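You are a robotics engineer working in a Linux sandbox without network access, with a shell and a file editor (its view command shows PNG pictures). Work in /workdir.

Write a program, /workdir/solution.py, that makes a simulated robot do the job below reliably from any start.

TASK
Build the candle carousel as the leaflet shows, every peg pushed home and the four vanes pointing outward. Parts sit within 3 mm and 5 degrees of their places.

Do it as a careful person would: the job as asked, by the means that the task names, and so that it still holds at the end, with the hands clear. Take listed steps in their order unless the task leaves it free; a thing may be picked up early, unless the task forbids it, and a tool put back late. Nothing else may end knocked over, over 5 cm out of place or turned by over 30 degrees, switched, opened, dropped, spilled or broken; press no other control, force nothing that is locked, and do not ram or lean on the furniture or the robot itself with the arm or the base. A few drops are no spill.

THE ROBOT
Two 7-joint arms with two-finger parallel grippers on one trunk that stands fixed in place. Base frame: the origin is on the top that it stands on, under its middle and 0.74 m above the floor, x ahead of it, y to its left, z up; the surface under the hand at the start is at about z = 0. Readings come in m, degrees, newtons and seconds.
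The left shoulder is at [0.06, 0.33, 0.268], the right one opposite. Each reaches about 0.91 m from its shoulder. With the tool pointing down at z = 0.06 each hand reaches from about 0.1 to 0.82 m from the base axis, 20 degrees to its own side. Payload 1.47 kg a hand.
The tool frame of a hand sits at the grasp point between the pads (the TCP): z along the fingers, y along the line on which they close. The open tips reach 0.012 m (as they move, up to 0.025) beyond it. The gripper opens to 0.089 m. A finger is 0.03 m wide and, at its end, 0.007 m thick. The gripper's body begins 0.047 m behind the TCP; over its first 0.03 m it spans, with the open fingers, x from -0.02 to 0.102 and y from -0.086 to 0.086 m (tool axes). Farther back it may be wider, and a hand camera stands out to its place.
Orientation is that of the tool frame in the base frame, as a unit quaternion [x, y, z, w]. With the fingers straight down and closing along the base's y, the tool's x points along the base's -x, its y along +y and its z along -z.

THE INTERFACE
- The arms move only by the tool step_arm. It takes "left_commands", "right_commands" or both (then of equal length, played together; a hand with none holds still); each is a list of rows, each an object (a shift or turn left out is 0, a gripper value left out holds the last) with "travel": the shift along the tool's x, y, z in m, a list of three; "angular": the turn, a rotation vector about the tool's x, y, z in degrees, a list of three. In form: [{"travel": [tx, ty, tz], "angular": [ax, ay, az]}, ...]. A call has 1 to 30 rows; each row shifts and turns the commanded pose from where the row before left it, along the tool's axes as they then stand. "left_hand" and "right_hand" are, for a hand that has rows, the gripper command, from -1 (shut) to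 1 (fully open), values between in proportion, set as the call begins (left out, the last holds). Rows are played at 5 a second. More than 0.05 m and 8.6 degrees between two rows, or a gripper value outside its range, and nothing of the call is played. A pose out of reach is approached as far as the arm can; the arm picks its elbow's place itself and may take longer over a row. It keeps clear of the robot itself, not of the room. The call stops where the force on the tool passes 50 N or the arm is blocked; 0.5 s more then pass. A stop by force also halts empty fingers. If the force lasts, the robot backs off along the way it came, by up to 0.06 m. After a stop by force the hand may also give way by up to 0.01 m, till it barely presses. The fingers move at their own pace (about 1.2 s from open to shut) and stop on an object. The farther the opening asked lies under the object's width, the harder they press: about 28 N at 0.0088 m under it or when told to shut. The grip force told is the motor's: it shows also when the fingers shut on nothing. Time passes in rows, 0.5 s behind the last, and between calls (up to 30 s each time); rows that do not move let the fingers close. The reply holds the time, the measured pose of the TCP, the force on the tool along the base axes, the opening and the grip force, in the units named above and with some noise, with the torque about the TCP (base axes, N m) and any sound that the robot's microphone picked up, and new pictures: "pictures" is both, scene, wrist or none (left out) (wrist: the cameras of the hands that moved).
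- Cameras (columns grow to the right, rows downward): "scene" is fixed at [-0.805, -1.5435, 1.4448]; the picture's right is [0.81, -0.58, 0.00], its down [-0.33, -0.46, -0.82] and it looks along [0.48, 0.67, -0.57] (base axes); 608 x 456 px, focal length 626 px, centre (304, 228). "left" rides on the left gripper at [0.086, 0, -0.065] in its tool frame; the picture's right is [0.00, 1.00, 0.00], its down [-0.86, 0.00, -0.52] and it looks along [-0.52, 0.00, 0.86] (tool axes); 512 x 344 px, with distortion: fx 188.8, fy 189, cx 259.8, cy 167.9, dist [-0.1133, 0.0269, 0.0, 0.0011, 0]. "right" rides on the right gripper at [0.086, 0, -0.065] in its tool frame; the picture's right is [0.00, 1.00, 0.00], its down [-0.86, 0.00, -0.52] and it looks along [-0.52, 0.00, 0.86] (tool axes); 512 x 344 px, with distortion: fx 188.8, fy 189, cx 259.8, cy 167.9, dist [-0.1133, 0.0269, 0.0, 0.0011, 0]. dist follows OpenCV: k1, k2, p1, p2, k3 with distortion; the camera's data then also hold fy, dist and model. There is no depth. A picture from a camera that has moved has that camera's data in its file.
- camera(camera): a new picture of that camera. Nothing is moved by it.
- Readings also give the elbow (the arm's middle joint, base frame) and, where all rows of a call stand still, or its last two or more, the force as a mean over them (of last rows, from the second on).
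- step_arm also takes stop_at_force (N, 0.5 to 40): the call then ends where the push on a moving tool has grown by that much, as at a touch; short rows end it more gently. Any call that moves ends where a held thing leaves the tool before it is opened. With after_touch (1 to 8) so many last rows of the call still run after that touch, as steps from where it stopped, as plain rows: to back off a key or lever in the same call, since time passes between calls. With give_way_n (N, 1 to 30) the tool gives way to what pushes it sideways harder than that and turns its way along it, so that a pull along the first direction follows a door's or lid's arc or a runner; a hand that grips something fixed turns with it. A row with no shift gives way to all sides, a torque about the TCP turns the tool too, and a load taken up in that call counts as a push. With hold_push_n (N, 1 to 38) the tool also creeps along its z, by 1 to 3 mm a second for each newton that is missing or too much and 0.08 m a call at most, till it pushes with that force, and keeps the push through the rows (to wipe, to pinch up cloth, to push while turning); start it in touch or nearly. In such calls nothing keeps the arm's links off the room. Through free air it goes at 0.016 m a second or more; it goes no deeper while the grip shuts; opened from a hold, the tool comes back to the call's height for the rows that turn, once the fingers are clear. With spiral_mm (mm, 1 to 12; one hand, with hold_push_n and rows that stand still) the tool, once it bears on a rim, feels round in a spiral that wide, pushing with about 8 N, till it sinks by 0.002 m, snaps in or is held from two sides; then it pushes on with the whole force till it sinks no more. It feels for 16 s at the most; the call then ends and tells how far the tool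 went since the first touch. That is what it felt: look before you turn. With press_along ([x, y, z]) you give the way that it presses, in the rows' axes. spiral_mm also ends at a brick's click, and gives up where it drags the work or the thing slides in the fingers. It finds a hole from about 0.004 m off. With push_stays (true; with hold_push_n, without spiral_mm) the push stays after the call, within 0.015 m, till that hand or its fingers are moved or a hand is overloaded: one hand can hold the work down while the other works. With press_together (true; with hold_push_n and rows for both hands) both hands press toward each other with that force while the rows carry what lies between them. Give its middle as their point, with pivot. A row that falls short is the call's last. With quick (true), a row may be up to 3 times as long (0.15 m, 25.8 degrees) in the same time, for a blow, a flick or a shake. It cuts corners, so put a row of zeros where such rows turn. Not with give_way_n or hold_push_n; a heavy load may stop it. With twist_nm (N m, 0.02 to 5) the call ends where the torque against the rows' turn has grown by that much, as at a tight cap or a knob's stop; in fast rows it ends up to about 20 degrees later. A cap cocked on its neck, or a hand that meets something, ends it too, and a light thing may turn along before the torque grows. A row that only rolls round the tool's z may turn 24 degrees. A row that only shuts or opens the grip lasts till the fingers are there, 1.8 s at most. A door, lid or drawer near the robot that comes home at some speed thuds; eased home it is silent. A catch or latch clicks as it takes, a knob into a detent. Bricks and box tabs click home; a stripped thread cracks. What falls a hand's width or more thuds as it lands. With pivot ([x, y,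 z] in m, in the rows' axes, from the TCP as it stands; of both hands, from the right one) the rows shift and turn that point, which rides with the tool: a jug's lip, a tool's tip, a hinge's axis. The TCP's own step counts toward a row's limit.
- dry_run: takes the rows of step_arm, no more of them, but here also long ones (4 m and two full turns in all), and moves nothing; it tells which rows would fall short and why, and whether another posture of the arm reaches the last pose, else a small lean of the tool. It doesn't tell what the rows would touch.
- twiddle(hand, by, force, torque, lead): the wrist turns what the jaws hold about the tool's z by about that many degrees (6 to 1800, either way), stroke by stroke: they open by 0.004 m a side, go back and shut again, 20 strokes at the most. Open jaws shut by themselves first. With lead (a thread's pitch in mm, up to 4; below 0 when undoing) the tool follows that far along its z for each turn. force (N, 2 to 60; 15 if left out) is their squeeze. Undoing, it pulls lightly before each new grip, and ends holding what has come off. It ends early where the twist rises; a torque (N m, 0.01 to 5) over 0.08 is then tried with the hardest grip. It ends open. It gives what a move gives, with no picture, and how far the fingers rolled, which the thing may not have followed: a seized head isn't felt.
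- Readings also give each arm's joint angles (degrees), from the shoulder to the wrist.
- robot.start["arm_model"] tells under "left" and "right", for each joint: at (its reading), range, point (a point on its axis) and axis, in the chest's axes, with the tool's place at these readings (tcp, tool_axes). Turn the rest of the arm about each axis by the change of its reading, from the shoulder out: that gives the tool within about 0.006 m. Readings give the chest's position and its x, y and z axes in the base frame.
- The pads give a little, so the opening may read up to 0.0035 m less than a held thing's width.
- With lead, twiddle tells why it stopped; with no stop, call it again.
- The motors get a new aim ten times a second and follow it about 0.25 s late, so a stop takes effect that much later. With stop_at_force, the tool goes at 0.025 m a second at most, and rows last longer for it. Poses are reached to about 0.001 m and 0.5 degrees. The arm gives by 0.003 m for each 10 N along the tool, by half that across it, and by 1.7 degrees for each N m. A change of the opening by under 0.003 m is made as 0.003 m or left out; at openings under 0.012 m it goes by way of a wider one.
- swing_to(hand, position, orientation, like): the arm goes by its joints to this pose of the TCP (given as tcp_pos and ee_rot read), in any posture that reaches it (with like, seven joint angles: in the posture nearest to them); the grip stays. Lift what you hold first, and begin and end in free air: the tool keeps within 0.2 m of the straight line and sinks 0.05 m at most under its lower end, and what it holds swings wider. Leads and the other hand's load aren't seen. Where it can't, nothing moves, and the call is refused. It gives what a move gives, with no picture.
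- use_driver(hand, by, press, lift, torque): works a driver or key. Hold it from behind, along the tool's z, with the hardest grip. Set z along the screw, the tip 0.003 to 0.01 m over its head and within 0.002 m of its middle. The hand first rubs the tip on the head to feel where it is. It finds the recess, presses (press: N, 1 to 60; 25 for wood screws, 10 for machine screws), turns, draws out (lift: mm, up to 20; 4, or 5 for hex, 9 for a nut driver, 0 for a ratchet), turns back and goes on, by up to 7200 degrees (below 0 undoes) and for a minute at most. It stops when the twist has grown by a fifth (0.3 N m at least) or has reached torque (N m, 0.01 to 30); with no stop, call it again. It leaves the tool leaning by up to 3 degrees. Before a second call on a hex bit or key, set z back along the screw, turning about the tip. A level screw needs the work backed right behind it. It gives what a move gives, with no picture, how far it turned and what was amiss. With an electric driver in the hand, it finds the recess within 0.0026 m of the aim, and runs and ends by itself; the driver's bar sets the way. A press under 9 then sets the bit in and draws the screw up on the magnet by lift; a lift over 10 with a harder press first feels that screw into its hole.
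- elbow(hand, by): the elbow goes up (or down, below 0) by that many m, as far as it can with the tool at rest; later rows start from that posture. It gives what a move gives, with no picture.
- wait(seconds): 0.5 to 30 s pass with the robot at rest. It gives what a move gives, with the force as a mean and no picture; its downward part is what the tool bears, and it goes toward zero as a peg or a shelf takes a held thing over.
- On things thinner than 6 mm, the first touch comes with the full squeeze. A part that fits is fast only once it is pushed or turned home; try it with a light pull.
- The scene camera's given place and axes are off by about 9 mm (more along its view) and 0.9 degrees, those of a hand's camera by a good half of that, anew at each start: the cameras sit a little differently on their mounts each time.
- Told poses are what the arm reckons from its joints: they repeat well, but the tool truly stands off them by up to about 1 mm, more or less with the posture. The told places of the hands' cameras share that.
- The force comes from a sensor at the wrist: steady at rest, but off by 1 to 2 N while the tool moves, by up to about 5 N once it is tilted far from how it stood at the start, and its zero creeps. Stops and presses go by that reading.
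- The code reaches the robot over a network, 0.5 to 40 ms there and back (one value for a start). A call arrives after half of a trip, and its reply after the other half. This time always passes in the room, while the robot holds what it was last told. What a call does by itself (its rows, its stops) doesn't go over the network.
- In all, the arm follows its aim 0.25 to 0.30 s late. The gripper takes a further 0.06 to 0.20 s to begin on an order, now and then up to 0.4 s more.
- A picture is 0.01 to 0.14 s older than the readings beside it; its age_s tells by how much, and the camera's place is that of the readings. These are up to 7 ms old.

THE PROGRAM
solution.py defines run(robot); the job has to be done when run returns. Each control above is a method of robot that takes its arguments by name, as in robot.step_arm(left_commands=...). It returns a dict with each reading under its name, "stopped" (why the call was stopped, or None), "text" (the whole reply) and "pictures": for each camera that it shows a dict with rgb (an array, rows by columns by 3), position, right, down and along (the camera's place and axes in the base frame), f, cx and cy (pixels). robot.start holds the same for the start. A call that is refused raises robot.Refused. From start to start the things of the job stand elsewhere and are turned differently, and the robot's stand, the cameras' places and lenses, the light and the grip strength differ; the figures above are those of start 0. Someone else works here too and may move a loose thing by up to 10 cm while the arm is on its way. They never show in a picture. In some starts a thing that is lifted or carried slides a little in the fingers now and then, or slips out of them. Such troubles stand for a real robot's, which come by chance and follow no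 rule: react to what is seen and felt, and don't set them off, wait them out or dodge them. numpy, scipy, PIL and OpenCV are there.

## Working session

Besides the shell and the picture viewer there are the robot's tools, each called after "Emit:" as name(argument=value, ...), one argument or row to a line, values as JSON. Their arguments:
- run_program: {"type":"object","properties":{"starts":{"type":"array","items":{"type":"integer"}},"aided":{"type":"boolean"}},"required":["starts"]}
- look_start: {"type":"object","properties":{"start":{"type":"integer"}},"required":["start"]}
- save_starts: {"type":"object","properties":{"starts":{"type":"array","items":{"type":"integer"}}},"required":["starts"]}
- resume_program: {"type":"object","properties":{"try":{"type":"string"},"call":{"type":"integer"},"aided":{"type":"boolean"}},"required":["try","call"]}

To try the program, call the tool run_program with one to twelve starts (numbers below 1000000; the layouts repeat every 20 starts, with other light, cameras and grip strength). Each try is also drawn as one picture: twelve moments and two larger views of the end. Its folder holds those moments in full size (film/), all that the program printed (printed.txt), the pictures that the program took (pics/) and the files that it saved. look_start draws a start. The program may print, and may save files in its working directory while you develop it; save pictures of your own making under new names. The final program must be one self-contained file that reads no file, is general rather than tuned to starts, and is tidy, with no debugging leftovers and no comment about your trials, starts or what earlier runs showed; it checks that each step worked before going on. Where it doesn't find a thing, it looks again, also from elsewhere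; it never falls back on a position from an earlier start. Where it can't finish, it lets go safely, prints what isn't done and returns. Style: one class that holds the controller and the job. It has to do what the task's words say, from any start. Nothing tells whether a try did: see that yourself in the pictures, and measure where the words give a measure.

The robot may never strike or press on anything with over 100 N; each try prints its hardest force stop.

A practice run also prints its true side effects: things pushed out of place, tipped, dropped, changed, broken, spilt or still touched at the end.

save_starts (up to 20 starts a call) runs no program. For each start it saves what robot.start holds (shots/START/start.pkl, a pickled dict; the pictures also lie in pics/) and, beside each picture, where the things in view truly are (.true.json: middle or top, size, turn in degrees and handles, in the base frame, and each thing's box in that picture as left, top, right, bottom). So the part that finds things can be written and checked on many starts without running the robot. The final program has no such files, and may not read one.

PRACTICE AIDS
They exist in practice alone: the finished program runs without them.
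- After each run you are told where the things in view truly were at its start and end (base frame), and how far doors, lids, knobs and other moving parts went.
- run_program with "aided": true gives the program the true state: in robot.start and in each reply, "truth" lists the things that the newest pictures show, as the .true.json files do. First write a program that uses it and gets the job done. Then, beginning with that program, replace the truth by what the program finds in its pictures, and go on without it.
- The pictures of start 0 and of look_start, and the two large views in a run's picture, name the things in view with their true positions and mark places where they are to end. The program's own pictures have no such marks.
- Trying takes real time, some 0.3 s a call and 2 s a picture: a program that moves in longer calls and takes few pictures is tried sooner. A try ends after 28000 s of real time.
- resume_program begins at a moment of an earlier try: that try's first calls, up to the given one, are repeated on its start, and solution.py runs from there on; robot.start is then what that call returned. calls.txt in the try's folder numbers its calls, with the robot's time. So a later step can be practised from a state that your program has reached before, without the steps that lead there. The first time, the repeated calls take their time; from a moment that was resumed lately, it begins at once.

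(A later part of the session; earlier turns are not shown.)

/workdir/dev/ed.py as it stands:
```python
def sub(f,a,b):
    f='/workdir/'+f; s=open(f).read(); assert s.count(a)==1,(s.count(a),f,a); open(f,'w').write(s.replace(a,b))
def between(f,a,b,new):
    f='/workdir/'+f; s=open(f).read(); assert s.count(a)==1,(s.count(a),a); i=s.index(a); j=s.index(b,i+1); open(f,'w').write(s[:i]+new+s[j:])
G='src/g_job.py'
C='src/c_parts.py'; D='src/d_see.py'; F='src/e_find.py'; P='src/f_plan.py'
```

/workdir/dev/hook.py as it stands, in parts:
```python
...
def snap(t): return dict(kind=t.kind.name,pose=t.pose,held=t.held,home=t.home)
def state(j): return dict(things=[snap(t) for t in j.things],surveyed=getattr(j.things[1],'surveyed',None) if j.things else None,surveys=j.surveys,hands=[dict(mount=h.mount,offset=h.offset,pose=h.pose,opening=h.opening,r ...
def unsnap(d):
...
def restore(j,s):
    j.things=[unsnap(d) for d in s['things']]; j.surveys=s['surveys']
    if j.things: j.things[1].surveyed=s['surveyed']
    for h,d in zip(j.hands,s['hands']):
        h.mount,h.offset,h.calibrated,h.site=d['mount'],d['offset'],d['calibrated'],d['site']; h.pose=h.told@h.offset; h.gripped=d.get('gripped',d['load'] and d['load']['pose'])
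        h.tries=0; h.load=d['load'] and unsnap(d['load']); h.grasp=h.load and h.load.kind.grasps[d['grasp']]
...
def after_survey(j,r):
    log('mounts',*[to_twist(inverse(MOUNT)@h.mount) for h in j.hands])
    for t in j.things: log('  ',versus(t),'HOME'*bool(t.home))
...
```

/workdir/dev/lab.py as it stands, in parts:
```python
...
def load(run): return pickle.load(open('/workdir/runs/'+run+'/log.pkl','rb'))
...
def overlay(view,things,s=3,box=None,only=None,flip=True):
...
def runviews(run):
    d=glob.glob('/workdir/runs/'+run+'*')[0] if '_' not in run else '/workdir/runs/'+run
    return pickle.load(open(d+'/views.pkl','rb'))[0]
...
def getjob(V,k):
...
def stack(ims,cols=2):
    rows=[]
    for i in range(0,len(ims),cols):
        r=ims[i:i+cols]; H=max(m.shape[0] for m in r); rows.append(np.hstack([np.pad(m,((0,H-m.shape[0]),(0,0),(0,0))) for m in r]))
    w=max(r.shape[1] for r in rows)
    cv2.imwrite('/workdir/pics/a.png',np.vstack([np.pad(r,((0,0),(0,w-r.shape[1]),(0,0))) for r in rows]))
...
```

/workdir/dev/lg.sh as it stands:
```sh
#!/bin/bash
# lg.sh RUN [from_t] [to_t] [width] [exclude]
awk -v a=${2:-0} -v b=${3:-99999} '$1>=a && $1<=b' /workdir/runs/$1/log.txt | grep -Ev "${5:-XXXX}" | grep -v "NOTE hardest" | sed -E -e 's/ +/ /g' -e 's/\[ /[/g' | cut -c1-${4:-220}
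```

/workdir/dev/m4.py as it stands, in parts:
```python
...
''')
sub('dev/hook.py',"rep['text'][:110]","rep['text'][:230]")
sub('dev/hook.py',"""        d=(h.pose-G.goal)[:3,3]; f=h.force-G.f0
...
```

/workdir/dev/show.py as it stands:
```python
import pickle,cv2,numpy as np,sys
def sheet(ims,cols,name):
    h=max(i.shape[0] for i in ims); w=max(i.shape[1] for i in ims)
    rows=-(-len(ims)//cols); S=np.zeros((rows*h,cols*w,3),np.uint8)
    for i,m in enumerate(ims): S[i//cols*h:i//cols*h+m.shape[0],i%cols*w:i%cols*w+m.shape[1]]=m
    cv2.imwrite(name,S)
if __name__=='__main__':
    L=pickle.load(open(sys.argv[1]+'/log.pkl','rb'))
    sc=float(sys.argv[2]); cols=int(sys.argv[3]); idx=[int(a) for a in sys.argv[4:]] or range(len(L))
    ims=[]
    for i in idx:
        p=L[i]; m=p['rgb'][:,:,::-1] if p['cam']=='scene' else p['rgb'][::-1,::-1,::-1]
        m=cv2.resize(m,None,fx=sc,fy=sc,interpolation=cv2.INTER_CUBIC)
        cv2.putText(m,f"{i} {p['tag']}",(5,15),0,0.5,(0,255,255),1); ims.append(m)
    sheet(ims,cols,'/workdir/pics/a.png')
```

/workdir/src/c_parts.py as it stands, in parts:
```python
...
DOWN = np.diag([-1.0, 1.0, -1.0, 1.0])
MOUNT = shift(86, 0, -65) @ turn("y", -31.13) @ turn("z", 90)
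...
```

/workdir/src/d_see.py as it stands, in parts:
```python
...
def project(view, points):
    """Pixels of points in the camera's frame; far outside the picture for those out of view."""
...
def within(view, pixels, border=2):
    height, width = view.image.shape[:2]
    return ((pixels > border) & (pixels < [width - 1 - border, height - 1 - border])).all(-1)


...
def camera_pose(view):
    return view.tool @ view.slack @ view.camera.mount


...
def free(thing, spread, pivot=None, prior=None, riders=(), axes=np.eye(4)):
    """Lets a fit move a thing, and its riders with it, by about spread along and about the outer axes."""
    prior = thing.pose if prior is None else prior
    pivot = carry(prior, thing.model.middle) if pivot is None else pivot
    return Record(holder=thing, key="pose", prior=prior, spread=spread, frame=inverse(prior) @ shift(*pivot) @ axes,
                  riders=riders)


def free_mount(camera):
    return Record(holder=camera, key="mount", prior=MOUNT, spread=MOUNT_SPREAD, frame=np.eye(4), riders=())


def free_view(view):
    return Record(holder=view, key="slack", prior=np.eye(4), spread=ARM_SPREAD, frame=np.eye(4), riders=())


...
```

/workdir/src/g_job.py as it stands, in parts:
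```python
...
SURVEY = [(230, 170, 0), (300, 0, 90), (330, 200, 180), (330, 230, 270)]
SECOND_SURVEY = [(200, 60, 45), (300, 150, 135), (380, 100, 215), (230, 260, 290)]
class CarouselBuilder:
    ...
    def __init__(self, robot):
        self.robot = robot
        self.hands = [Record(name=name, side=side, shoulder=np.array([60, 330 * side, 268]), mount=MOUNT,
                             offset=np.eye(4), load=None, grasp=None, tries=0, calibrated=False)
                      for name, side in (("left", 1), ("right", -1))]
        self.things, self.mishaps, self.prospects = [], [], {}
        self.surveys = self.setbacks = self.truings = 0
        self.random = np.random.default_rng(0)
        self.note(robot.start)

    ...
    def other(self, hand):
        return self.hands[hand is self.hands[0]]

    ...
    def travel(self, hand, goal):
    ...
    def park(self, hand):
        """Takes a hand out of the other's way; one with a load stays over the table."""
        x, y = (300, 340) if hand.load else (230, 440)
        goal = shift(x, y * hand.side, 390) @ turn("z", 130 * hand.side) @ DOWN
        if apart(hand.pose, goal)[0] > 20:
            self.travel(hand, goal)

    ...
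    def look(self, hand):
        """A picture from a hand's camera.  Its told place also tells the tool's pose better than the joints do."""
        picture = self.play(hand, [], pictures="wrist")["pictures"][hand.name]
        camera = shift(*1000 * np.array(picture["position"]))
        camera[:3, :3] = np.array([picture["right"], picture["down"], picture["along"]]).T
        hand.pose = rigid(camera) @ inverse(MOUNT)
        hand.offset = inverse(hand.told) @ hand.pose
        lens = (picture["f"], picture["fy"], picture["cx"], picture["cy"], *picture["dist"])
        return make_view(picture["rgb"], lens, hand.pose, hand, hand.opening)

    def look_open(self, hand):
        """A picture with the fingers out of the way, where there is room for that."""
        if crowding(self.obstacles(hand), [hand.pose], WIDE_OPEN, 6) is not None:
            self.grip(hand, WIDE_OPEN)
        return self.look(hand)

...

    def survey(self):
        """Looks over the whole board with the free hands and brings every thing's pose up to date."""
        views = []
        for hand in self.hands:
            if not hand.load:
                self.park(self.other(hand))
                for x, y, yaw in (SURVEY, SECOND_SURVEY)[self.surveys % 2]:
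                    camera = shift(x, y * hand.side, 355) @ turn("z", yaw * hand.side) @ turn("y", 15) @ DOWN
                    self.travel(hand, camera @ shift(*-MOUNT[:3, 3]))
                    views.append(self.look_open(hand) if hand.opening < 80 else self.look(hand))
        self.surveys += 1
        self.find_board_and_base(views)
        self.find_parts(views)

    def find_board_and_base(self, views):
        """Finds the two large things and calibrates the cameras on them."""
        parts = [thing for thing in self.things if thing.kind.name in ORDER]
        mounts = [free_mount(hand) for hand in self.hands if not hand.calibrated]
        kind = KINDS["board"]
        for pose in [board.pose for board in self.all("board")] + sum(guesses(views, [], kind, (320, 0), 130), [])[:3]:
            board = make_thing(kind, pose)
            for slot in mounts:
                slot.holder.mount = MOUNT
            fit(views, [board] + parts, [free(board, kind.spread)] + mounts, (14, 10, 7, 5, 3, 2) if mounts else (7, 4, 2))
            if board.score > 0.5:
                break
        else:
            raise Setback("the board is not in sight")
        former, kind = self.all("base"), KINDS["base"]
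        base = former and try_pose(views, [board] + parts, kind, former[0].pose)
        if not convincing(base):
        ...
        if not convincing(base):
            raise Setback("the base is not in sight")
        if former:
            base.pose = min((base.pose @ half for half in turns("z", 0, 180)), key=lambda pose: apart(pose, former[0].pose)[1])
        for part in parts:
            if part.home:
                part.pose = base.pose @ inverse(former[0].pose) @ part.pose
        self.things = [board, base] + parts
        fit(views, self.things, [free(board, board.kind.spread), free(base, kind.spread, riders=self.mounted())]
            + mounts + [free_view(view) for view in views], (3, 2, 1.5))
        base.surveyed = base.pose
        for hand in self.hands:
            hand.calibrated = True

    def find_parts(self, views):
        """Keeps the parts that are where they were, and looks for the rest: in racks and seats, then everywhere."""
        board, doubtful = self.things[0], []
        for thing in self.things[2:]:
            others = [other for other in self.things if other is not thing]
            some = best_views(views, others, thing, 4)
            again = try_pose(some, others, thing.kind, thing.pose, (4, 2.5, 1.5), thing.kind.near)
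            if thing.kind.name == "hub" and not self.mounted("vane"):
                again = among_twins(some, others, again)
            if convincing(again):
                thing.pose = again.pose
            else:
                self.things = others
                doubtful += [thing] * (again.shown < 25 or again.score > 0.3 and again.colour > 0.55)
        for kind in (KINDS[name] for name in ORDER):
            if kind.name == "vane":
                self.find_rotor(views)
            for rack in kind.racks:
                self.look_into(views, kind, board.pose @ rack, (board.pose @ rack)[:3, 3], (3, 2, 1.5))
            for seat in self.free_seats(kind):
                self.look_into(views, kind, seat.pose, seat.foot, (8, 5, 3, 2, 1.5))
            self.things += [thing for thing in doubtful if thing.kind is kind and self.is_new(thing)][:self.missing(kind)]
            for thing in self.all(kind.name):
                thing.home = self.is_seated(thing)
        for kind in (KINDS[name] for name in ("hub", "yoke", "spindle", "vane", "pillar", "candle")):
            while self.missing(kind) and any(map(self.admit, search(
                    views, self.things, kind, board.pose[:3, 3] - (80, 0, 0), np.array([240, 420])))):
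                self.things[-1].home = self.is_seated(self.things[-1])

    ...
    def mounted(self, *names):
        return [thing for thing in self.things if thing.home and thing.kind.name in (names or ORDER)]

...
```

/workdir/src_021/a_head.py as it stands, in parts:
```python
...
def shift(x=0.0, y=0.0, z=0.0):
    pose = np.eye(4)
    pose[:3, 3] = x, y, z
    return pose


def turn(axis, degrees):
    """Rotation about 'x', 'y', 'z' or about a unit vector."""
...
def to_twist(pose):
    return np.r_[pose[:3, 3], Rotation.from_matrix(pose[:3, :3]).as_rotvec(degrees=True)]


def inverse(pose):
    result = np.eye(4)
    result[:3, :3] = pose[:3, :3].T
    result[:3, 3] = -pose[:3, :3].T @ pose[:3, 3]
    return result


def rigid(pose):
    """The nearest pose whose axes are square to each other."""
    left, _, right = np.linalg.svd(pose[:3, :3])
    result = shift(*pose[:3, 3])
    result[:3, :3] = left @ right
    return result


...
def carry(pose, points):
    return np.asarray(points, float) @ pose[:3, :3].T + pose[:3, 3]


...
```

```bash
cd /workdir/dev && timeout 300 python3 - <<'E'
from lab import *
for k in [208,217]+list(range(300,318)):
    S=pickle.load(open(f'/workdir/shots/{k}/start.pkl','rb')); s=''
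    for n in('left','right'):
        p=S['pictures'][n]; T=shift(*1000*np.array(S[n+'_tcp_pos'])); T[:3,:3]=Rotation.from_quat(S[n+'_ee_rot']).as_matrix()
        C=shift(*1000*np.array(p['position'])); C[:3,:3]=np.array([p['right'],p['down'],p['along']]).T
        s+=f" {to_twist(inverse(T)@rigid(C)@inverse(MOUNT)).round(1)} f {p['f']:.0f} {p['rgb'].shape[:2]}"
    print(k,s)
E
grep -h mounts ../runs/02[12]_*/log.txt | awk '{$1="";$2="";print}' | uniq | head -40; grep mounts ../runs/022_start208/log.txt ../runs/022_start217/log.txt | head -3
```

```text
208  [ 1.1 -0.3  0.8  0.  -0.1  0. ] f 189 (344, 512) [-2.5 -1.2  5.6  0.   0.  -0. ] f 189 (344, 512)
217  [ 0.7 -0.5  0.2 -0.   0.1  0. ] f 189 (344, 512) [-2.4 -0.9  3.8 -0.  -0.   0. ] f 189 (344, 512)
300  [-0.3 -0.4  0.7 -0.   0.   0. ] f 189 (344, 512) [-0.9  0.4  0.3 -0.  -0.  -0. ] f 189 (344, 512)
301  [ 0.   0.1  0.5 -0.   0.   0.1] f 189 (344, 512) [-0.4  1.   0.3 -0.   0.   0.1] f 189 (344, 512)
302  [ 0.8  0.7  0.7 -0.1 -0.  -0. ] f 189 (344, 512) [ 3.5  0.6  1.7 -0.  -0.  -0. ] f 189 (344, 512)
303  [ 0.9 -0.7  0.5  0.   0.  -0. ] f 189 (344, 512) [ 0.5 -1.2  0.3  0.   0.1 -0. ] f 189 (344, 512)
304  [ 4.2  0.3  2.8 -0.1  0.  -0. ] f 189 (344, 512) [ 0.3  1.3  0.6 -0.  -0.1 -0. ] f 189 (344, 512)
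305  [-0.2  0.4  0.5 -0.   0.  -0. ] f 189 (344, 512) [-0.1  1.1  0.6  0.1  0.1 -0.1] f 189 (344, 512)
306  [ 0.4 -0.7  0.6 -0.   0.1  0. ] f 189 (344, 512) [-0.4 -0.7  0.4 -0.   0.   0.1] f 189 (344, 512)
307  [ 0.6 -0.3  0.2 -0.  -0.  -0. ] f 189 (344, 512) [ 0.9 -1.1  0.  -0.  -0.1 -0. ] f 189 (344, 512)
308  [ 0.7 -0.7  0.6  0.1 -0.   0. ] f 189 (344, 512) [ 0.3 -1.1  0.5  0.   0.   0. ] f 189 (344, 512)
309  [-0.3 -0.5  0.7  0.   0.  -0. ] f 189 (344, 512) [-0.   0.2  0.9 -0.   0.1 -0. ] f 189 (344, 512)
310  [-0.4 -0.4  0.3 -0.1 -0.1  0.1] f 189 (344, 512) [-0.6  0.1  0.1 -0.1  0.   0. ] f 189 (344, 512)
311  [-0.2  0.5  0.7 -0.  -0.   0.1] f 189 (344, 512) [0.3 1.2 0.  0.1 0.  0.1] f 189 (344, 512)
312  [-0.3  0.3  0.6 -0.   0.1  0.1] f 189 (344, 512) [-0.2  1.   0.3  0.   0.1  0. ] f 189 (344, 512)
313  [ 1.   0.6  0.6  0.   0.1 -0.1] f 189 (344, 512) [ 1.3 -0.   0.3  0.   0.  -0.1] f 189 (344, 512)
314  [ 0.4 -0.7  0.3  0.   0.   0.1] f 189 (344, 512) [-1.1 -0.6  0.3 -0.   0.  -0. ] f 189 (344, 512)
315  [ 1.   0.1  0.5 -0.   0.   0. ] f 189 (344, 512) [ 1.  -0.6  0.4  0.   0.   0. ] f 189 (344, 512)
316  [ 1.   0.4  0.7 -0.   0.1 -0.1] f 189 (344, 512) [ 2.1  0.6  0.4 -0.   0.1 -0. ] f 189 (344, 512)
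317  [-0.1  0.8  0.5  0.1 -0.  -0.1] f 189 (344, 512) [ 0.2  1.4  0.5  0.1 -0.1 -0.1] f 189 (344, 512)
  mounts [-1.4 2.3 -1.1 -0.3 -0.4 0.1] [-3.0 1.7 0.2 0.2 -0.0 -0.1]
  mounts [ 2.9 0.6 -1.5 -0.5 0.3 0.3] [ 2.0 -0.1 0.8 0.0 0.2 -0.2]
  mounts [ 4.0 -4.3 -2.3 -0.7 0.3 -0.0] [ 2.4 -1.8 -3.9 -0.2 0.0 -0.2]
  mounts [-0.8 7.6 8.8 -0.1 0.1 -0.4] [-1.4 1.1 -6.1 -0.6 0.0 -0.1]
  mounts [ 0.7 2.8 -3.8 0.5 -0.4 0.0] [-0.3 3.3 -1.9 -0.7 -0.3 0.2]
  mounts [-0.5 -2.9 2.2 0.2 0.4 0.1] [-0.1 2.8 4.0 0.2 -0.4 -0.4]
  mounts [-2.9 1.5 -5.6 -0.4 -0.4 0.1] [ 1.3 0.5 -9.8 -0.5 -0.7 -0.3]
  mounts [ 5.9 4.0 -0.3 0.6 0.4 -0.2] [ 6.1 -1.2 8.3 0.1 0.2 -0.3]
  mounts [ 0.2 -0.7 -4.4 0.2 -0.2 -0.5] [ 1.0 2.2 1.7 -0.2 0.4 -0.4]
  mounts [ 3.2 -1.3 3.4 -0.3 -0.1 -0.1] [ 2.7 2.4 -8.4 0.2 0.2 -0.3]
  mounts [-1.6 2.4 -1.0 -0.3 -0.3 0.1] [-3.1 1.8 0.3 0.3 0.0 -0.1]
  mounts [ 3.9 -4.6 -2.4 -0.7 0.3 0.0] [ 2.2 -1.8 -3.7 -0.2 0.0 -0.2]
  mounts [ -1.1 -3.3 -13.1 -0.1 0.2 -0.5] [-2.4 2.7 -0.6 0.0 -0.4 -0.3]
  mounts [ 1.7 1.8 -13.4 -0.3 0.2 -0.6] [-0.6 -1.7 -3.8 -0.5 0.0 0.2]
  mounts [ 2.2 2.1 -2.2 0.1 -0.3 -0.1] [ 2.2 1.1 -20.3 -0.4 -0.1 0.1]
  mounts [ 0.7 2.8 -3.9 0.5 -0.4 -0.0] [-0.4 3.4 -1.8 -0.6 -0.3 0.2]
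  mounts [-2.9 1.4 -5.8 -0.4 -0.4 0.1] [ 1.1 0.5 -9.9 -0.5 -0.7 -0.3]
  mounts [ 2.9 1.8 0.9 -0.1 0.7 0.2] [ 0.6 1.7 3.4 0.4 -0.3 -0.2]
  mounts [3.2 0.2 0.5 0.5 0.4 0.1] [ 0.3 -3.1 -11.9 -0.4 0.1 -0.2]
  mounts [-1.1 1.4 6.6 0.1 0.7 -0.4] [ 1.6 1.7 -18.1 -0.2 -0.7 -0.1]
../runs/022_start208/log.txt:  53.9  31.7  mounts [ 2.2  2.1 -2.2  0.1 -0.3 -0.1] [  2.2   1.1 -20.3  -0.4  -0.1   0.1]
../runs/022_start208/log.txt: 848.2  91.4  mounts [ 2.2  2.1 -2.2  0.1 -0.3 -0.1] [  2.2   1.1 -20.3  -0.4  -0.1   0.1]
../runs/022_start208/log.txt:1216.8 119.5  mounts [ 2.2  2.1 -2.2  0.1 -0.3 -0.1] [  2.2   1.1 -20.3  -0.4  -0.1   0.1]
```

```bash
cd /workdir/dev && timeout 100 python3 - <<'E'
from ed import *
sub(G,'''shoulder=np.array([60, 330 * side, 268]), mount=MOUNT,
                             offset=np.eye(4), load=None,''','''shoulder=np.array([60, 330 * side, 268]), mount=MOUNT,
                             told_mount=MOUNT, offset=np.eye(4), load=None,''')
sub(G,'''        hand.pose = rigid(camera) @ inverse(MOUNT)
''','''        hand.pose = rigid(camera) @ inverse(hand.told_mount)
''')
between(G,'    def survey(self):','    def find_board_and_base','''    def look_round(self, hand):
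        """Pictures of the board from four sides.

        What the camera's told place is off the told TCP on all sides alike is a shift of the camera's mount.
        """
        self.park(self.other(hand))
        views, offsets = [], []
        for x, y, yaw in (SURVEY, SECOND_SURVEY)[self.surveys % 2]:
            camera = shift(x, y * hand.side, 355) @ turn("z", yaw * hand.side) @ turn("y", 15) @ DOWN
            self.travel(hand, camera @ shift(*-MOUNT[:3, 3]))
            views.append(self.look_open(hand) if hand.opening < 80 else self.look(hand))
            offsets.append(hand.offset[:3, 3])
        bias = np.mean(offsets, 0)
        if not hand.calibrated and np.linalg.norm(bias) > 1.5:
            hand.mount = hand.told_mount = shift(*bias) @ hand.told_mount
            hand.pose, hand.offset = hand.pose @ shift(*-bias), hand.offset @ shift(*-bias)
            for view in views:
                view.tool = view.tool @ shift(*-bias)
        return views

    def survey(self):
        """Looks over the whole board with the free hands and brings every thing's pose up to date."""
        views = [view for hand in self.hands if not hand.load for view in self.look_round(hand)]
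        self.surveys += 1
        self.find_board_and_base(views)
        self.find_parts(views)

''')
sub(G,'slot.holder.mount = MOUNT','slot.holder.mount = slot.prior')
sub(D,'key="mount", prior=MOUNT,','key="mount", prior=camera.told_mount,')
sub(G,'''[free(board, board.kind.spread), free(base, kind.spread, riders=self.mounted())]
            + mounts + [free_view(view) for view in views], (3, 2, 1.5))''','''[free(board, board.kind.spread), free(base, kind.spread)] + mounts
            + [free_view(view) for view in views], (3, 2, 1.5))''')
sub(G,'''                doubtful += [thing] * (again.shown < 25 or again.score > 0.3 and again.colour > 0.55)
''','''                if again.shown < 25 or again.score > 0.3 and again.colour > 0.55:
                    doubtful.append(thing)
''')
sub('dev/hook.py',"dict(mount=h.mount,offset","dict(mount=h.mount,told_mount=h.told_mount,offset")
sub('dev/hook.py',"h.pose=h.told@h.offset; h.gripped","h.told_mount=d.get('told_mount',MOUNT); h.pose=h.told@h.offset; h.gripped")
sub('dev/hook.py',"to_twist(inverse(MOUNT)@h.mount) for h in j.hands])","to_twist(inverse(h.told_mount)@h.mount) for h in j.hands],'told',*[(h.told_mount-MOUNT)[:3,3] for h in j.hands])")
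E
timeout 500 python3 s3.py -v 022_start213 2>&1 | grep -E "vane|==" | cut -c1-150 | head -75 | grep -v "err \[ *-\?[0-9][0-9]\+\.[0-9]* \+-\?[0-9][0-9][0-9]" | tail -50
```

```text
21.1 g -150.0 60.0 vane [ 216. -230.   18.] err [-0.3  0.   0.8] yaw -156/-156 tilt 26/26 sc 0.78 n 341 c 0.95 m 654
21.3 g -150.0 119.0 vane [ 215. -234.   25.] err [-0.7 -3.6  8.4] yaw -156/-156 tilt 154/26 sc 0.71 n 339 c 0.93 m 592
21.4 g -150.0 120.0 vane [ 215. -234.   25.] err [-0.7 -3.6  8.3] yaw -156/-156 tilt 154/26 sc 0.71 n 339 c 0.93 m 592
21.5 g 30.0 61.0 vane [ 218. -231.   21.] err [ 2.4 -1.4  4.2] yaw 37/-156 tilt 75/26 sc 0.26 n 216 c 0.75 m 64
21.6 g 15.0 148.0 vane [ 220. -229.   21.] err [3.9 0.7 4.5] yaw 10/-156 tilt 139/26 sc 0.31 n 218 c 0.81 m 144
21.8 g -150.0 148.0 vane [ 233. -140.   13.] err [-36.3  -5.7 -11. ] yaw -170/-161 tilt 131/6 sc 0.42 n 148 c 0.97 m 182
21.9 g -165.0 119.0 vane [ 447. -394.   40.] err [   1.7 -191.1   11.6] yaw -168/-90 tilt 125/3 sc 0.44 n 235 c 0.70 m 139
22.1 g 15.0 32.0 vane [ 452. -392.   29.] err [   7.1 -189.3    1. ] yaw 17/-90 tilt 29/3 sc 0.40 n 239 c 0.70 m 70
22.2 g 0.0 30.0 vane [ 444. -392.   30.] err [  -0.7 -188.9    2.1] yaw 12/-90 tilt 26/3 sc 0.36 n 250 c 0.68 m 36
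22.4 g 15.0 32.0 vane [ 260. -217.   14.] err [43.9 13.5 -3.4] yaw 21/-156 tilt 48/26 sc 0.26 n 271 c 0.52 m -143
22.5 g 15.0 148.0 vane [ 259. -210.   19.] err [43.2 19.6  2.3] yaw 24/-156 tilt 144/26 sc 0.26 n 308 c 0.56 m -131
22.6 g -156.0 26.0 vane [ 216. -230.   18.] err [-0.4 -0.   0.7] yaw -156/-156 tilt 26/26 sc 0.78 n 332 c 0.95 m 648
22.7 g -156.0 17.0 vane [ 216. -230.   18.] err [-0.4 -0.   0.7] yaw -156/-156 tilt 26/26 sc 0.78 n 331 c 0.95 m 648
22.8 g -156.0 40.0 vane [ 216. -232.   16.] err [ 0.5 -1.7 -0.8] yaw -158/-156 tilt 29/26 sc 0.38 n 283 c 0.85 m 244
22.9 g -156.0 69.0 vane [ 216. -235.   22.] err [-0.4 -5.2  4.7] yaw -157/-156 tilt 68/26 sc 0.37 n 260 c 0.78 m 107
23.0 g -156.0 98.0 vane [ 217. -236.   22.] err [ 0.9 -6.3  4.6] yaw -155/-156 tilt 104/26 sc 0.28 n 266 c 0.85 m 138
23.1 g -156.0 127.0 vane [ 215. -234.   25.] err [-0.8 -3.6  8.3] yaw -156/-156 tilt 154/26 sc 0.71 n 339 c 0.93 m 591
23.2 g -156.0 154.0 vane [ 215. -234.   25.] err [-0.8 -3.6  8.3] yaw -156/-156 tilt 154/26 sc 0.72 n 340 c 0.93 m 594
23.2 g -156.0 163.0 vane [ 215. -234.   25.] err [-0.8 -3.6  8.3] yaw -156/-156 tilt 154/26 sc 0.72 n 339 c 0.93 m 593
23.3 g -156.0 140.0 vane [ 213. -229.   24.] err [-2.8  0.7  6.6] yaw -158/-156 tilt 151/26 sc 0.38 n 283 c 0.85 m 240
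23.4 g -156.0 111.0 vane [ 212. -228.   25.] err [-3.6  1.6  7.6] yaw -157/-156 tilt 112/26 sc 0.37 n 266 c 0.80 m 114
23.5 g -156.0 82.0 vane [ 214. -228.   19.] err [-2.4  1.7  2.3] yaw -156/-156 tilt 80/26 sc 0.30 n 255 c 0.86 m 153
23.6 g -156.0 53.0 vane [ 216. -230.   18.] err [-0.3  0.   0.8] yaw -156/-156 tilt 26/26 sc 0.77 n 328 c 0.95 m 642
26.6 g -165.0 0.0 vane [ 269. -134.   25.] err [-0.4  0.4  0.5] yaw -161/-161 tilt 6/6 sc 0.75 n 307 c 0.96 m 671
26.7 g -165.0 30.0 vane [ 269. -134.   25.] err [-0.3  0.4  0.5] yaw -162/-161 tilt 6/6 sc 0.75 n 307 c 0.96 m 672
26.8 g -165.0 168.0 vane [ 268. -133.   33.] err [-1.2  0.8  8.7] yaw -161/-161 tilt 174/6 sc 0.73 n 316 c 0.96 m 671
27.0 g -165.0 12.0 vane [ 269. -134.   25.] err [-0.4  0.4  0.5] yaw -161/-161 tilt 6/6 sc 0.74 n 307 c 0.96 m 670
27.1 g -165.0 180.0 vane [ 268. -133.   33.] err [-1.2  0.8  8.8] yaw -161/-161 tilt 174/6 sc 0.73 n 316 c 0.96 m 671
27.2 g -165.0 32.0 vane [ 269. -134.   24.] err [-0.4  0.4  0.4] yaw -161/-161 tilt 6/6 sc 0.75 n 306 c 0.96 m 671
27.4 g -150.0 148.0 vane [ 233. -140.   13.] err [-36.3  -5.7 -11. ] yaw -170/-161 tilt 131/6 sc 0.42 n 148 c 0.97 m 182
27.5 g -165.0 119.0 vane [ 447. -394.   40.] err [   1.7 -191.1   11.6] yaw -168/-90 tilt 125/3 sc 0.44 n 235 c 0.70 m 139
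27.7 g 15.0 32.0 vane [ 452. -392.   29.] err [   7.1 -189.3    1. ] yaw 17/-90 tilt 29/3 sc 0.40 n 239 c 0.70 m 70
27.8 g 0.0 30.0 vane [ 444. -392.   30.] err [  -0.7 -188.9    2.1] yaw 12/-90 tilt 26/3 sc 0.36 n 250 c 0.68 m 36
28.3 g 15.0 60.0 vane [ 290. -122.   27.] err [21.2 12.2  3.4] yaw 13/-161 tilt 56/6 sc 0.26 n 262 c 0.69 m 33
28.4 g 15.0 32.0 vane [ 294. -125.   25.] err [25.1  8.7  1. ] yaw 10/-161 tilt 22/6 sc 0.32 n 314 c 0.50 m -122
28.5 g -162.0 6.0 vane [ 269. -134.   24.] err [-0.4  0.4  0.5] yaw -161/-161 tilt 6/6 sc 0.74 n 307 c 0.96 m 670
28.6 g -162.0 34.0 vane [ 269. -134.   25.] err [-0.3  0.4  0.5] yaw -162/-161 tilt 6/6 sc 0.74 n 307 c 0.96 m 671
28.7 g -162.0 64.0 vane [ 269. -136.   24.] err [ 0.2 -1.8  0.5] yaw -164/-161 tilt 63/6 sc 0.37 n 197 c 0.92 m 226
28.8 g -162.0 94.0 vane [ 270. -137.   30.] err [ 0.6 -3.1  6. ] yaw -163/-161 tilt 105/6 sc 0.40 n 222 c 0.90 m 219
28.9 g -162.0 124.0 vane [ 269. -138.   31.] err [ 0.1 -4.1  6.6] yaw -162/-161 tilt 120/6 sc 0.41 n 251 c 0.92 m 281
29.0 g -162.0 154.0 vane [ 268. -133.   33.] err [-1.2  0.8  8.7] yaw -161/-161 tilt 174/6 sc 0.73 n 316 c 0.96 m 672
29.1 g -162.0 174.0 vane [ 268. -133.   33.] err [-1.2  0.8  8.8] yaw -161/-161 tilt 174/6 sc 0.73 n 316 c 0.96 m 671
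29.2 g -162.0 146.0 vane [ 268. -133.   33.] err [-1.2  0.8  8.8] yaw -161/-161 tilt 174/6 sc 0.72 n 316 c 0.96 m 670
29.3 g -162.0 116.0 vane [ 266. -129.   28.] err [-2.6  5.2  4.4] yaw -164/-161 tilt 117/6 sc 0.36 n 206 c 0.92 m 217
29.3 g -162.0 86.0 vane [ 267. -129.   28.] err [-1.9  5.2  3.9] yaw -163/-161 tilt 78/6 sc 0.37 n 242 c 0.89 m 180
29.4 g -162.0 56.0 vane [ 267. -131.   26.] err [-1.5  2.9  2.3] yaw -161/-161 tilt 57/6 sc 0.37 n 268 c 0.92 m 254
29.5 g -162.0 26.0 vane [ 269. -134.   24.] err [-0.4  0.4  0.5] yaw -161/-161 tilt 6/6 sc 0.75 n 306 c 0.96 m 671
== 022_start213 t 6 30 missing [] rss 291 min sc 0.48 c 0.81
    vane [ 216. -230.   18.] err [-0.4 -0.   0.7] yaw -156/-156 tilt 26/26 sc 0.78 n 332 c 0.95
    vane [ 268. -133.   33.] err [-1.2  0.8  8.7] yaw -161/-161 tilt 174/6 sc 0.73 n 316 c 0.96
```

```bash
cd /workdir/dev && ./lg.sh 022_start217 0 60 200 | grep -E "vane|mounts"; timeout 500 python3 s3.py -v 022_start217 2>&1 | grep -E "vane|==" | grep -E "vane \[ *4[012]|==" | cut -c1-150 | head -40; timeout 100 python3 - <<'E'
from lab import *
V=runviews('022_start217'); ims=[]
for k in range(8):
    j,h,v=getjob(V,k); j2,_,_=getjob(V,8); v.camera=j2.hands[V[k]['hand']]
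    px=project(v,carry(inverse(camera_pose(v)),[(415,-231,24)]))[0]
    if within(v,px): ims.append(overlay(v,[],3,(max(px[0]-60,0),max(px[1]-60,0),px[0]+60,px[1]+60)))
stack(ims,4)
E
```

```text
 51.3 34.4 mounts [-1.1 1.4 6.6 0.1 0.7 -0.4] [1.6 1.7 -18.1 -0.2 -0.7 -0.1]
 51.3 34.4 vane [274 -253 28] yaw -90 tilt 3.3 err [-0.6 -0.5 -0.1] true -90/3.0 sc 0.90 n 254 c 0.96 
 51.3 34.4 vane [334 -253 28] yaw -90 tilt 3.0 err [-0.5 -0.4 0.0] true -90/3.0 sc 0.90 n 266 c 0.97 
 51.3 34.4 vane [184 -284 25] yaw 121 tilt 75.2 err [-0.7 -1.1 0.6] true 121/77.0 sc 0.71 n 267 c 0.84 
 51.3 34.4 vane [413 -232 31] yaw -100 tilt 124.0 err [-2.1 -0.7 6.5] true 83/7.0 sc 0.51 n 194 c 0.92 
19.0 g -105.0 119.0 vane [ 413. -232.   31.] err [-2.1 -0.5  7.1] yaw -101/83 tilt 122/7 sc 0.52 n 206 c 0.93 m 294
19.1 g -90.0 61.0 vane [ 416. -233.   26.] err [ 1.2 -1.8  1.5] yaw -95/83 tilt 49/7 sc 0.51 n 162 c 0.87 m 247
19.3 g -90.0 119.0 vane [ 408. -234.   37.] err [-7.4 -2.9 12.6] yaw -87/83 tilt 123/7 sc 0.41 n 197 c 0.93 m 195
19.4 g -90.0 120.0 vane [ 407. -233.   36.] err [-7.7 -1.7 12.4] yaw -89/83 tilt 122/7 sc 0.41 n 217 c 0.93 m 190
19.5 g -90.0 60.0 vane [ 414. -233.   21.] err [-0.7 -2.4 -2.8] yaw -83/83 tilt 57/7 sc 0.49 n 191 c 0.81 m 193
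19.6 g 90.0 90.0 vane [ 409. -231.   27.] err [-6.4 -0.3  3. ] yaw 88/83 tilt 89/7 sc 0.49 n 216 c 0.89 m 252
20.6 g 75.0 32.0 vane [ 420. -209.   20.] err [ 4.6 22.3 -4.3] yaw 74/83 tilt 47/7 sc 0.32 n 130 c 0.84 m 71
20.7 g 75.0 148.0 vane [ 424. -210.   32.] err [ 9.  21.1  7.8] yaw 70/83 tilt 141/7 sc 0.28 n 172 c 0.86 m 54
20.8 g 75.0 30.0 vane [ 419. -204.   19.] err [ 3.8 26.5 -4.8] yaw 81/83 tilt 43/7 sc 0.30 n 106 c 0.78 m 56
20.9 g 105.0 150.0 vane [ 415. -174.   11.] err [ -0.2  57.3 -13. ] yaw 105/83 tilt 154/7 sc 0.21 n 42 c 0.92 m 60
21.0 g -105.0 90.0 vane [ 426. -210.   32.] err [10.6 21.4  8.3] yaw -111/83 tilt 103/7 sc 0.28 n 202 c 0.72 m -34
21.1 g -90.0 90.0 vane [ 413. -214.   29.] err [-2.  17.   4.5] yaw -92/83 tilt 80/7 sc 0.26 n 211 c 0.70 m -14
21.4 g -105.0 150.0 vane [ 414. -293.   13.] err [ -0.9 -62.5 -10.9] yaw -95/83 tilt 149/7 sc 0.10 n 154 c 0.13 m -395
25.1 g -105.0 119.0 vane [ 413. -232.   31.] err [-2.1 -0.5  7.1] yaw -101/83 tilt 122/7 sc 0.52 n 206 c 0.93 m 294
25.3 g -90.0 61.0 vane [ 416. -233.   26.] err [ 1.2 -1.8  1.5] yaw -95/83 tilt 49/7 sc 0.51 n 162 c 0.87 m 247
25.4 g -90.0 119.0 vane [ 408. -234.   37.] err [-7.4 -2.9 12.6] yaw -87/83 tilt 123/7 sc 0.41 n 197 c 0.93 m 195
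25.5 g -90.0 120.0 vane [ 407. -233.   36.] err [-7.7 -1.7 12.4] yaw -89/83 tilt 122/7 sc 0.41 n 217 c 0.93 m 190
25.7 g -90.0 60.0 vane [ 414. -233.   21.] err [-0.7 -2.4 -2.8] yaw -83/83 tilt 57/7 sc 0.49 n 191 c 0.81 m 193
25.8 g 90.0 90.0 vane [ 409. -231.   27.] err [-6.4 -0.3  3. ] yaw 88/83 tilt 89/7 sc 0.49 n 216 c 0.89 m 252
26.0 g 75.0 32.0 vane [ 420. -209.   20.] err [ 4.6 22.3 -4.3] yaw 74/83 tilt 47/7 sc 0.32 n 130 c 0.84 m 71
26.1 g 75.0 148.0 vane [ 424. -210.   32.] err [ 9.  21.1  7.8] yaw 70/83 tilt 141/7 sc 0.28 n 172 c 0.86 m 54
26.2 g 75.0 30.0 vane [ 419. -204.   19.] err [ 3.8 26.5 -4.8] yaw 81/83 tilt 43/7 sc 0.30 n 106 c 0.78 m 56
26.3 g 105.0 150.0 vane [ 415. -174.   11.] err [ -0.2  57.3 -13. ] yaw 105/83 tilt 154/7 sc 0.21 n 42 c 0.92 m 60
26.4 g -105.0 90.0 vane [ 426. -210.   32.] err [10.6 21.4  8.3] yaw -111/83 tilt 103/7 sc 0.28 n 202 c 0.72 m -34
26.6 g -90.0 90.0 vane [ 413. -214.   29.] err [-2.  17.   4.5] yaw -92/83 tilt 80/7 sc 0.26 n 211 c 0.70 m -14
26.7 g -105.0 150.0 vane [ 414. -293.   13.] err [ -0.9 -62.5 -10.9] yaw -95/83 tilt 149/7 sc 0.10 n 154 c 0.13 m -395
26.8 g -101.0 122.0 vane [ 413. -232.   31.] err [-2.1 -0.7  6.5] yaw -100/83 tilt 124/7 sc 0.51 n 194 c 0.92 m 286
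26.9 g -101.0 93.0 vane [ 413. -232.   28.] err [-2.4 -1.1  3.9] yaw -99/83 tilt 82/7 sc 0.52 n 198 c 0.94 m 240
27.0 g -101.0 63.0 vane [ 415. -233.   23.] err [-0.3 -1.6 -0.7] yaw -96/83 tilt 68/7 sc 0.41 n 156 c 0.83 m 200
27.1 g -101.0 34.0 vane [ 413. -232.   27.] err [-1.5 -0.9  2.9] yaw -99/83 tilt 53/7 sc 0.37 n 194 c 0.75 m 142
27.2 g -101.0 8.0 vane [ 416. -233.   23.] err [ 0.7 -1.9 -0.6] yaw -102/83 tilt 15/7 sc 0.31 n 211 c 0.64 m 3
27.3 g -101.0 28.0 vane [ 419. -233.   26.] err [ 4.3 -2.2  1.5] yaw -100/83 tilt 54/7 sc 0.50 n 180 c 0.89 m 257
27.4 g -101.0 58.0 vane [ 418. -233.   26.] err [ 3.1 -2.1  2. ] yaw -98/83 tilt 57/7 sc 0.53 n 188 c 0.92 m 279
27.5 g -101.0 87.0 vane [ 421. -233.   29.] err [ 6.  -2.3  4.5] yaw -99/83 tilt 98/7 sc 0.46 n 201 c 0.91 m 180
27.6 g -101.0 117.0 vane [ 422. -233.   25.] err [ 7.1 -2.3  1.2] yaw -88/83 tilt 119/7 sc 0.43 n 181 c 0.81 m 186
27.7 g -101.0 146.0 vane [ 419. -232.   31.] err [ 4.4 -1.1  7. ] yaw -98/83 tilt 126/7 sc 0.32 n 216 c 0.74 m 85
27.8 g -101.0 172.0 vane [ 416. -231.   33.] err [ 0.8 -0.1  9.5] yaw -99/83 tilt 163/7 sc 0.28 n 215 c 0.66 m -21
27.9 g -101.0 152.0 vane [ 413. -232.   31.] err [-2.1 -0.6  6.7] yaw -101/83 tilt 126/7 sc 0.54 n 186 c 0.90 m 281
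== 022_start217 t 6 28 missing [] rss 292 min sc 0.51 c 0.80
    vane [ 413. -232.   31.] err [-2.1 -0.7  6.5] yaw -100/83 tilt 124/7 sc 0.51 n 194 c 0.92
```

View /workdir/pics/a.png

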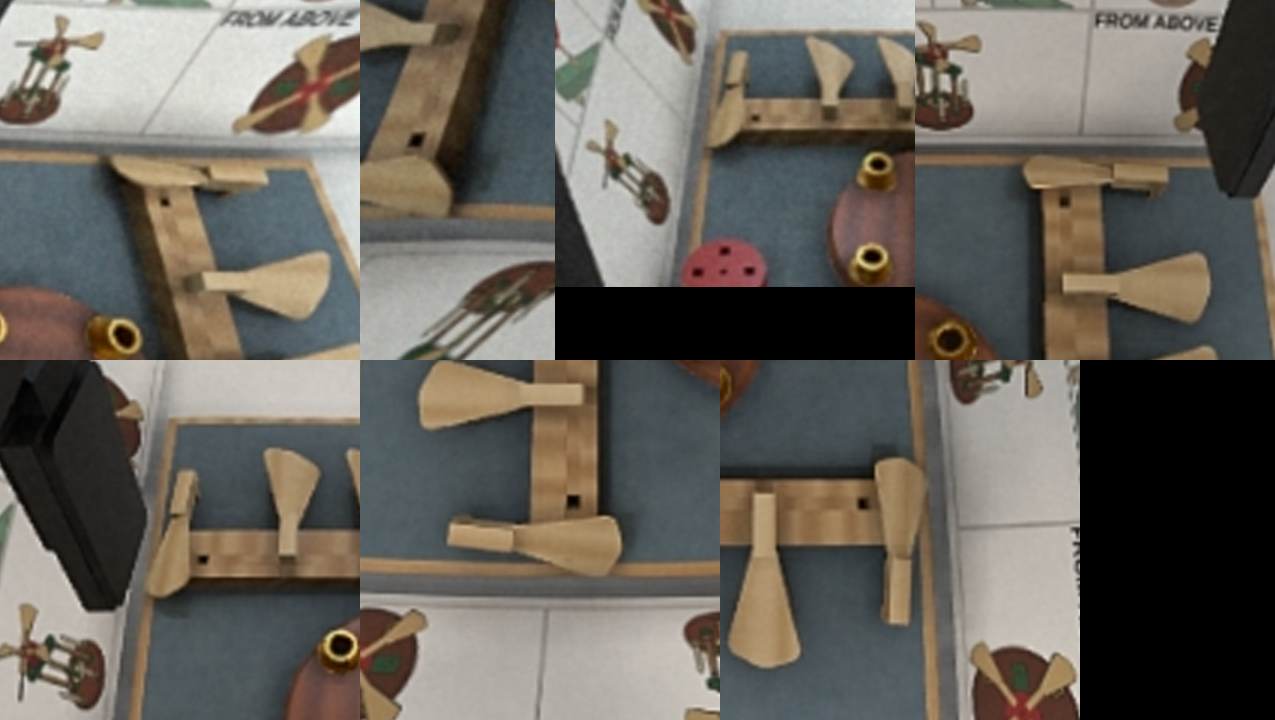

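```bash
cd /workdir/dev && sed -n 1,77p refine.py | cut -c1-220; ls ../runs | tr '\n' ' '; ls ../runs/*/log.pkl | tr '\n' ' '
```

```text
from shapes import *
NAMES={'carousel base':'base','tree spindle':'spindle','turned pillar':'pillar','yoke bar':'yoke','rotor hub':'hub','wooden vane':'vane','carousel candle':'candle','parts board':'board'}
MID=dict(base=(0,0,15.5),spindle=(0,0,90),pillar=(0,0,69),yoke=(0,0,8),hub=(0,0,10),vane=(44,0,2.5),candle=(0,0,37.5),board=(0,0,0))
def from_truth(t):
    n=NAMES.get(t['name'])
    if n is None or t['tilt']>8: return None
    c=np.array(t['centre'])*1000; yaw=t['yaw']; tilt=t['tilt']
    if n=='board': P=shift(c[0],c[1],0); sp=(.2,.2,.05,.01,.01,.05)
    elif n=='vane': P=shift(*c)@turn('z',yaw)@turn('y',tilt)@shift(*-np.array(MID[n])); sp=(1.5,1,1.5,2,.5,.5)
    else:
        P=shift(c[0],c[1],t['foot_top_z'][0]*1000)@turn('z',yaw); k=.3+tilt; L=np.radians(k)*MID[n][2]
        sp=(.3+L,.3+L,.3,k,k,.4)
        if n=='base': sp=(.2,.2,.05,.01,.01,.2)
    x=th(M[n],P,sp); x.name=n; return x
CAMS={('5','right'):[9,.7,-7.7,.1,.05,.6],('5','left'):[5.7,5.6,-4.9,.1,-.6,-.5],('9','right'):[-11.8,-.67,10.1,.2,-.23,.46]}
def start_truth(s):
    out={}
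    for c in ('scene','left','right'):
        for t in json.load(open(f'/workdir/shots/{s}/pics/000_{c}.true.json'))['things']: out[(t['name'],tuple(t['centre']))]=t
    return list(out.values())
def dataset(spec):
    cams={}; pool={}; V=[]
    for run,idx in spec:
        L=load(run); s=run.split('start')[1]
        for i in idx or range(len(L)):
            p=L[i]
            if (s,p['cam']) not in cams: cams[s,p['cam']]=camrec(CAMS.get((s,p['cam'])))
            v=raw_view(p,cams[s,p['cam']]); v.things=[]; v.tag=(run,i)
            for t in p['truth'] or start_truth(s):
                key=(s,t['name'],tuple(t['centre']),t.get('yaw'),t.get('tilt'))
                if key not in pool: pool[key]=from_truth(t)
                if pool[key] is not None: v.things.append(pool[key])
            V.append(v)
    return V,list(cams.values()),[t for t in pool.values() if t is not None]
def refine(V,cams,things,params,reach,sig=2.0):
    slots=[(t,'pose',t.prior,t.spread) for t in things]+[(c,'mount',MOUNT,MOUNT_SPREAD) for c in cams]+[(v,'slack',np.eye(4),(.4,.4,.4,.08,.08,.08)) for v in V]
    col={id(s[0]):6*k for k,s in enumerate(slots)}; n0=6*len(slots); N=n0+len(params)
    st=np.r_[np.concatenate([np.asarray(s[3],float)**-2 for s in slots]),np.full(len(params),sig**-2)]
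    H=np.diag(st); b=-st*np.r_[np.concatenate([to_twist(inverse(p)@getattr(h,k)) for h,k,p,_ in slots]),np.zeros(len(params))]
    for n in G: M[n]=build(n,G[n])
    alt={}
    for j,(n,a) in enumerate(params):
        for d in(.001,-.001):
            m=build(n,{**G[n],a:G[n][a]+d})
            if len(m.points)==len(M[n].points) and len(m.flanks)==len(M[n].flanks) and np.abs(m.points-M[n].points).max()<.1: alt.setdefault(n,[]).append((n0+j,m,d)); break
        else: print('no jac',n,a)
    for t in things: t.model=M[t.name]
    stat={}
    for v in V:
        for k,t in enumerate(v.things):
            e=visible_edges(v,v.things,k,3000)
            if len(e.points)<5: continue
            pose=in_camera(v,t); pts,px,nr=edge_frames(v,pose,e); err,q=find_edges(v,px,nr,e,reach)
            slope=np.stack([((project(v,pts+.01*a)-px)*nr).sum(1)/.01 for a in np.eye(3)],1)
            fr=[(t,pose,1),(v.camera,np.eye(4),-1),(v,inverse(v.camera.mount),-1)]
            J=[s*np.c_[slope@f[:3,:3],np.radians(np.cross(pts-f[:3,3],slope)@f[:3,:3])] for _,f,s in fr]; ix=[col[id(f[0])]+np.arange(6) for f in fr]
            eye=inverse(pose)[:3,3]; n_all=len(outline(t.model,eye)[0])
            for j,m,d in alt.get(t.name,[]):
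                o=outline(m,eye)[0]
                if len(o)!=n_all: continue
                J.append((((o[e.index]-e.points)@pose[:3,:3].T*slope).sum(1)/d)[:,None]); ix.append([j])
            J=np.hstack(J); ix=np.concatenate(ix); w=e.weight*q/(1+(err/(reach/2))**2)**2*np.minimum(1,200/pts[:,2])**2
            H[np.ix_(ix,ix)]+=J.T@(J*w[:,None]); b[ix]+=J.T@(w*err)
            stat[t.name]=stat.get(t.name,0)+np.array([e.weight@(q/(1+(err/.9)**4)),e.weight.sum(),w@err**2,w.sum()])
    x=np.linalg.solve(H,b)
    for (h,k,_,_),tw in zip(slots,x[:n0].reshape(-1,6)): setattr(h,k,getattr(h,k)@from_twist(tw))
    for (n,a),d in zip(params,x[n0:]): G[n][a]=round(G[n][a]+float(np.clip(d,-1.5,1.5)),3)
    print(reach,{n:(round(s[0]/s[1],2),round((s[2]/s[3])**.5,2)) for n,s in stat.items()},flush=True)
SPEC=[('005_start5',[0,1,2,3,4,5,6,7,8,9,15,16,17,18,19,20]),('004_start9',[0,1,2,3,4,5,6,7,8]),('006_start5',None),('007_start5',None),('009_start5',None),('010_start5',[3,4,6,7,9,15,16,18,19,25,26])]
FIX={'base':['R'],'board':['X','Y','h','hy','hx'],'yoke':['X','Y','h','hx'],'hub':['R','h'],'spindle':['R'],'pillar':['cr'],'candle':['r'],'vane':['t']}
if __name__=='__main__':
    V,cams,things=dataset(SPEC); params=[(n,a) for n in G for a in G[n] if a not in FIX[n]]
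    for r in(6,4,3,3): refine(V,cams,things,[],r)
    for r in(4,3,3,2,2,1.5,1.5): refine(V,cams,things,params,r)
    for n in G: print(n,{a:round(b,1) for a,b in G[n].items()})
    for c in cams: print(c.mount[:3,3]-MOUNT[:3,3],to_twist(inverse(MOUNT)@c.mount)[3:])
    json.dump(G,open('G.json','w')); pickle.dump((V,cams,things),open('/tmp/ref.pkl','wb'))
002_start1 003_start1 004_start9 005_start5 006_start5 007_start5 008_start5 009_start5 010_start5 011_start0 012_start100 012_start103 012_start104 012_start106 012_start108 012_start109 012_start112 012_start113 012_start114 012_start117 013_start1 014_start15 014_start3 015_start15 016_start10 016_start15 016_start3 016_start7 017_start7 018_start7 019_start7 020_start1 020_start5 020_start7 021_start200 021_start201 021_start202 021_start204 021_start206 021_start209 021_start211 021_start212 021_start214 021_start217 021_start218 021_start219 022_start200 022_start202 022_start203 022_start204 022_start208 022_start209 022_start212 022_start213 022_start216 022_start217 023_start208 ../runs/003_start1/log.pkl ../runs/004_start9/log.pkl ../runs/005_start5/log.pkl ../runs/006_start5/log.pkl ../runs/007_start5/log.pkl ../runs/008_start5/log.pkl ../runs/009_start5/log.pkl ../runs/010_start5/log.pkl ../runs/011_start0/log.pkl ../runs/012_start100/log.pkl ../runs/012_start103/log.pkl ../runs/012_start104/log.pkl ../runs/012_start106/log.pkl ../runs/012_start108/log.pkl ../runs/012_start109/log.pkl ../runs/012_start112/log.pkl ../runs/012_start113/log.pkl ../runs/012_start114/log.pkl ../runs/012_start117/log.pkl 
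```

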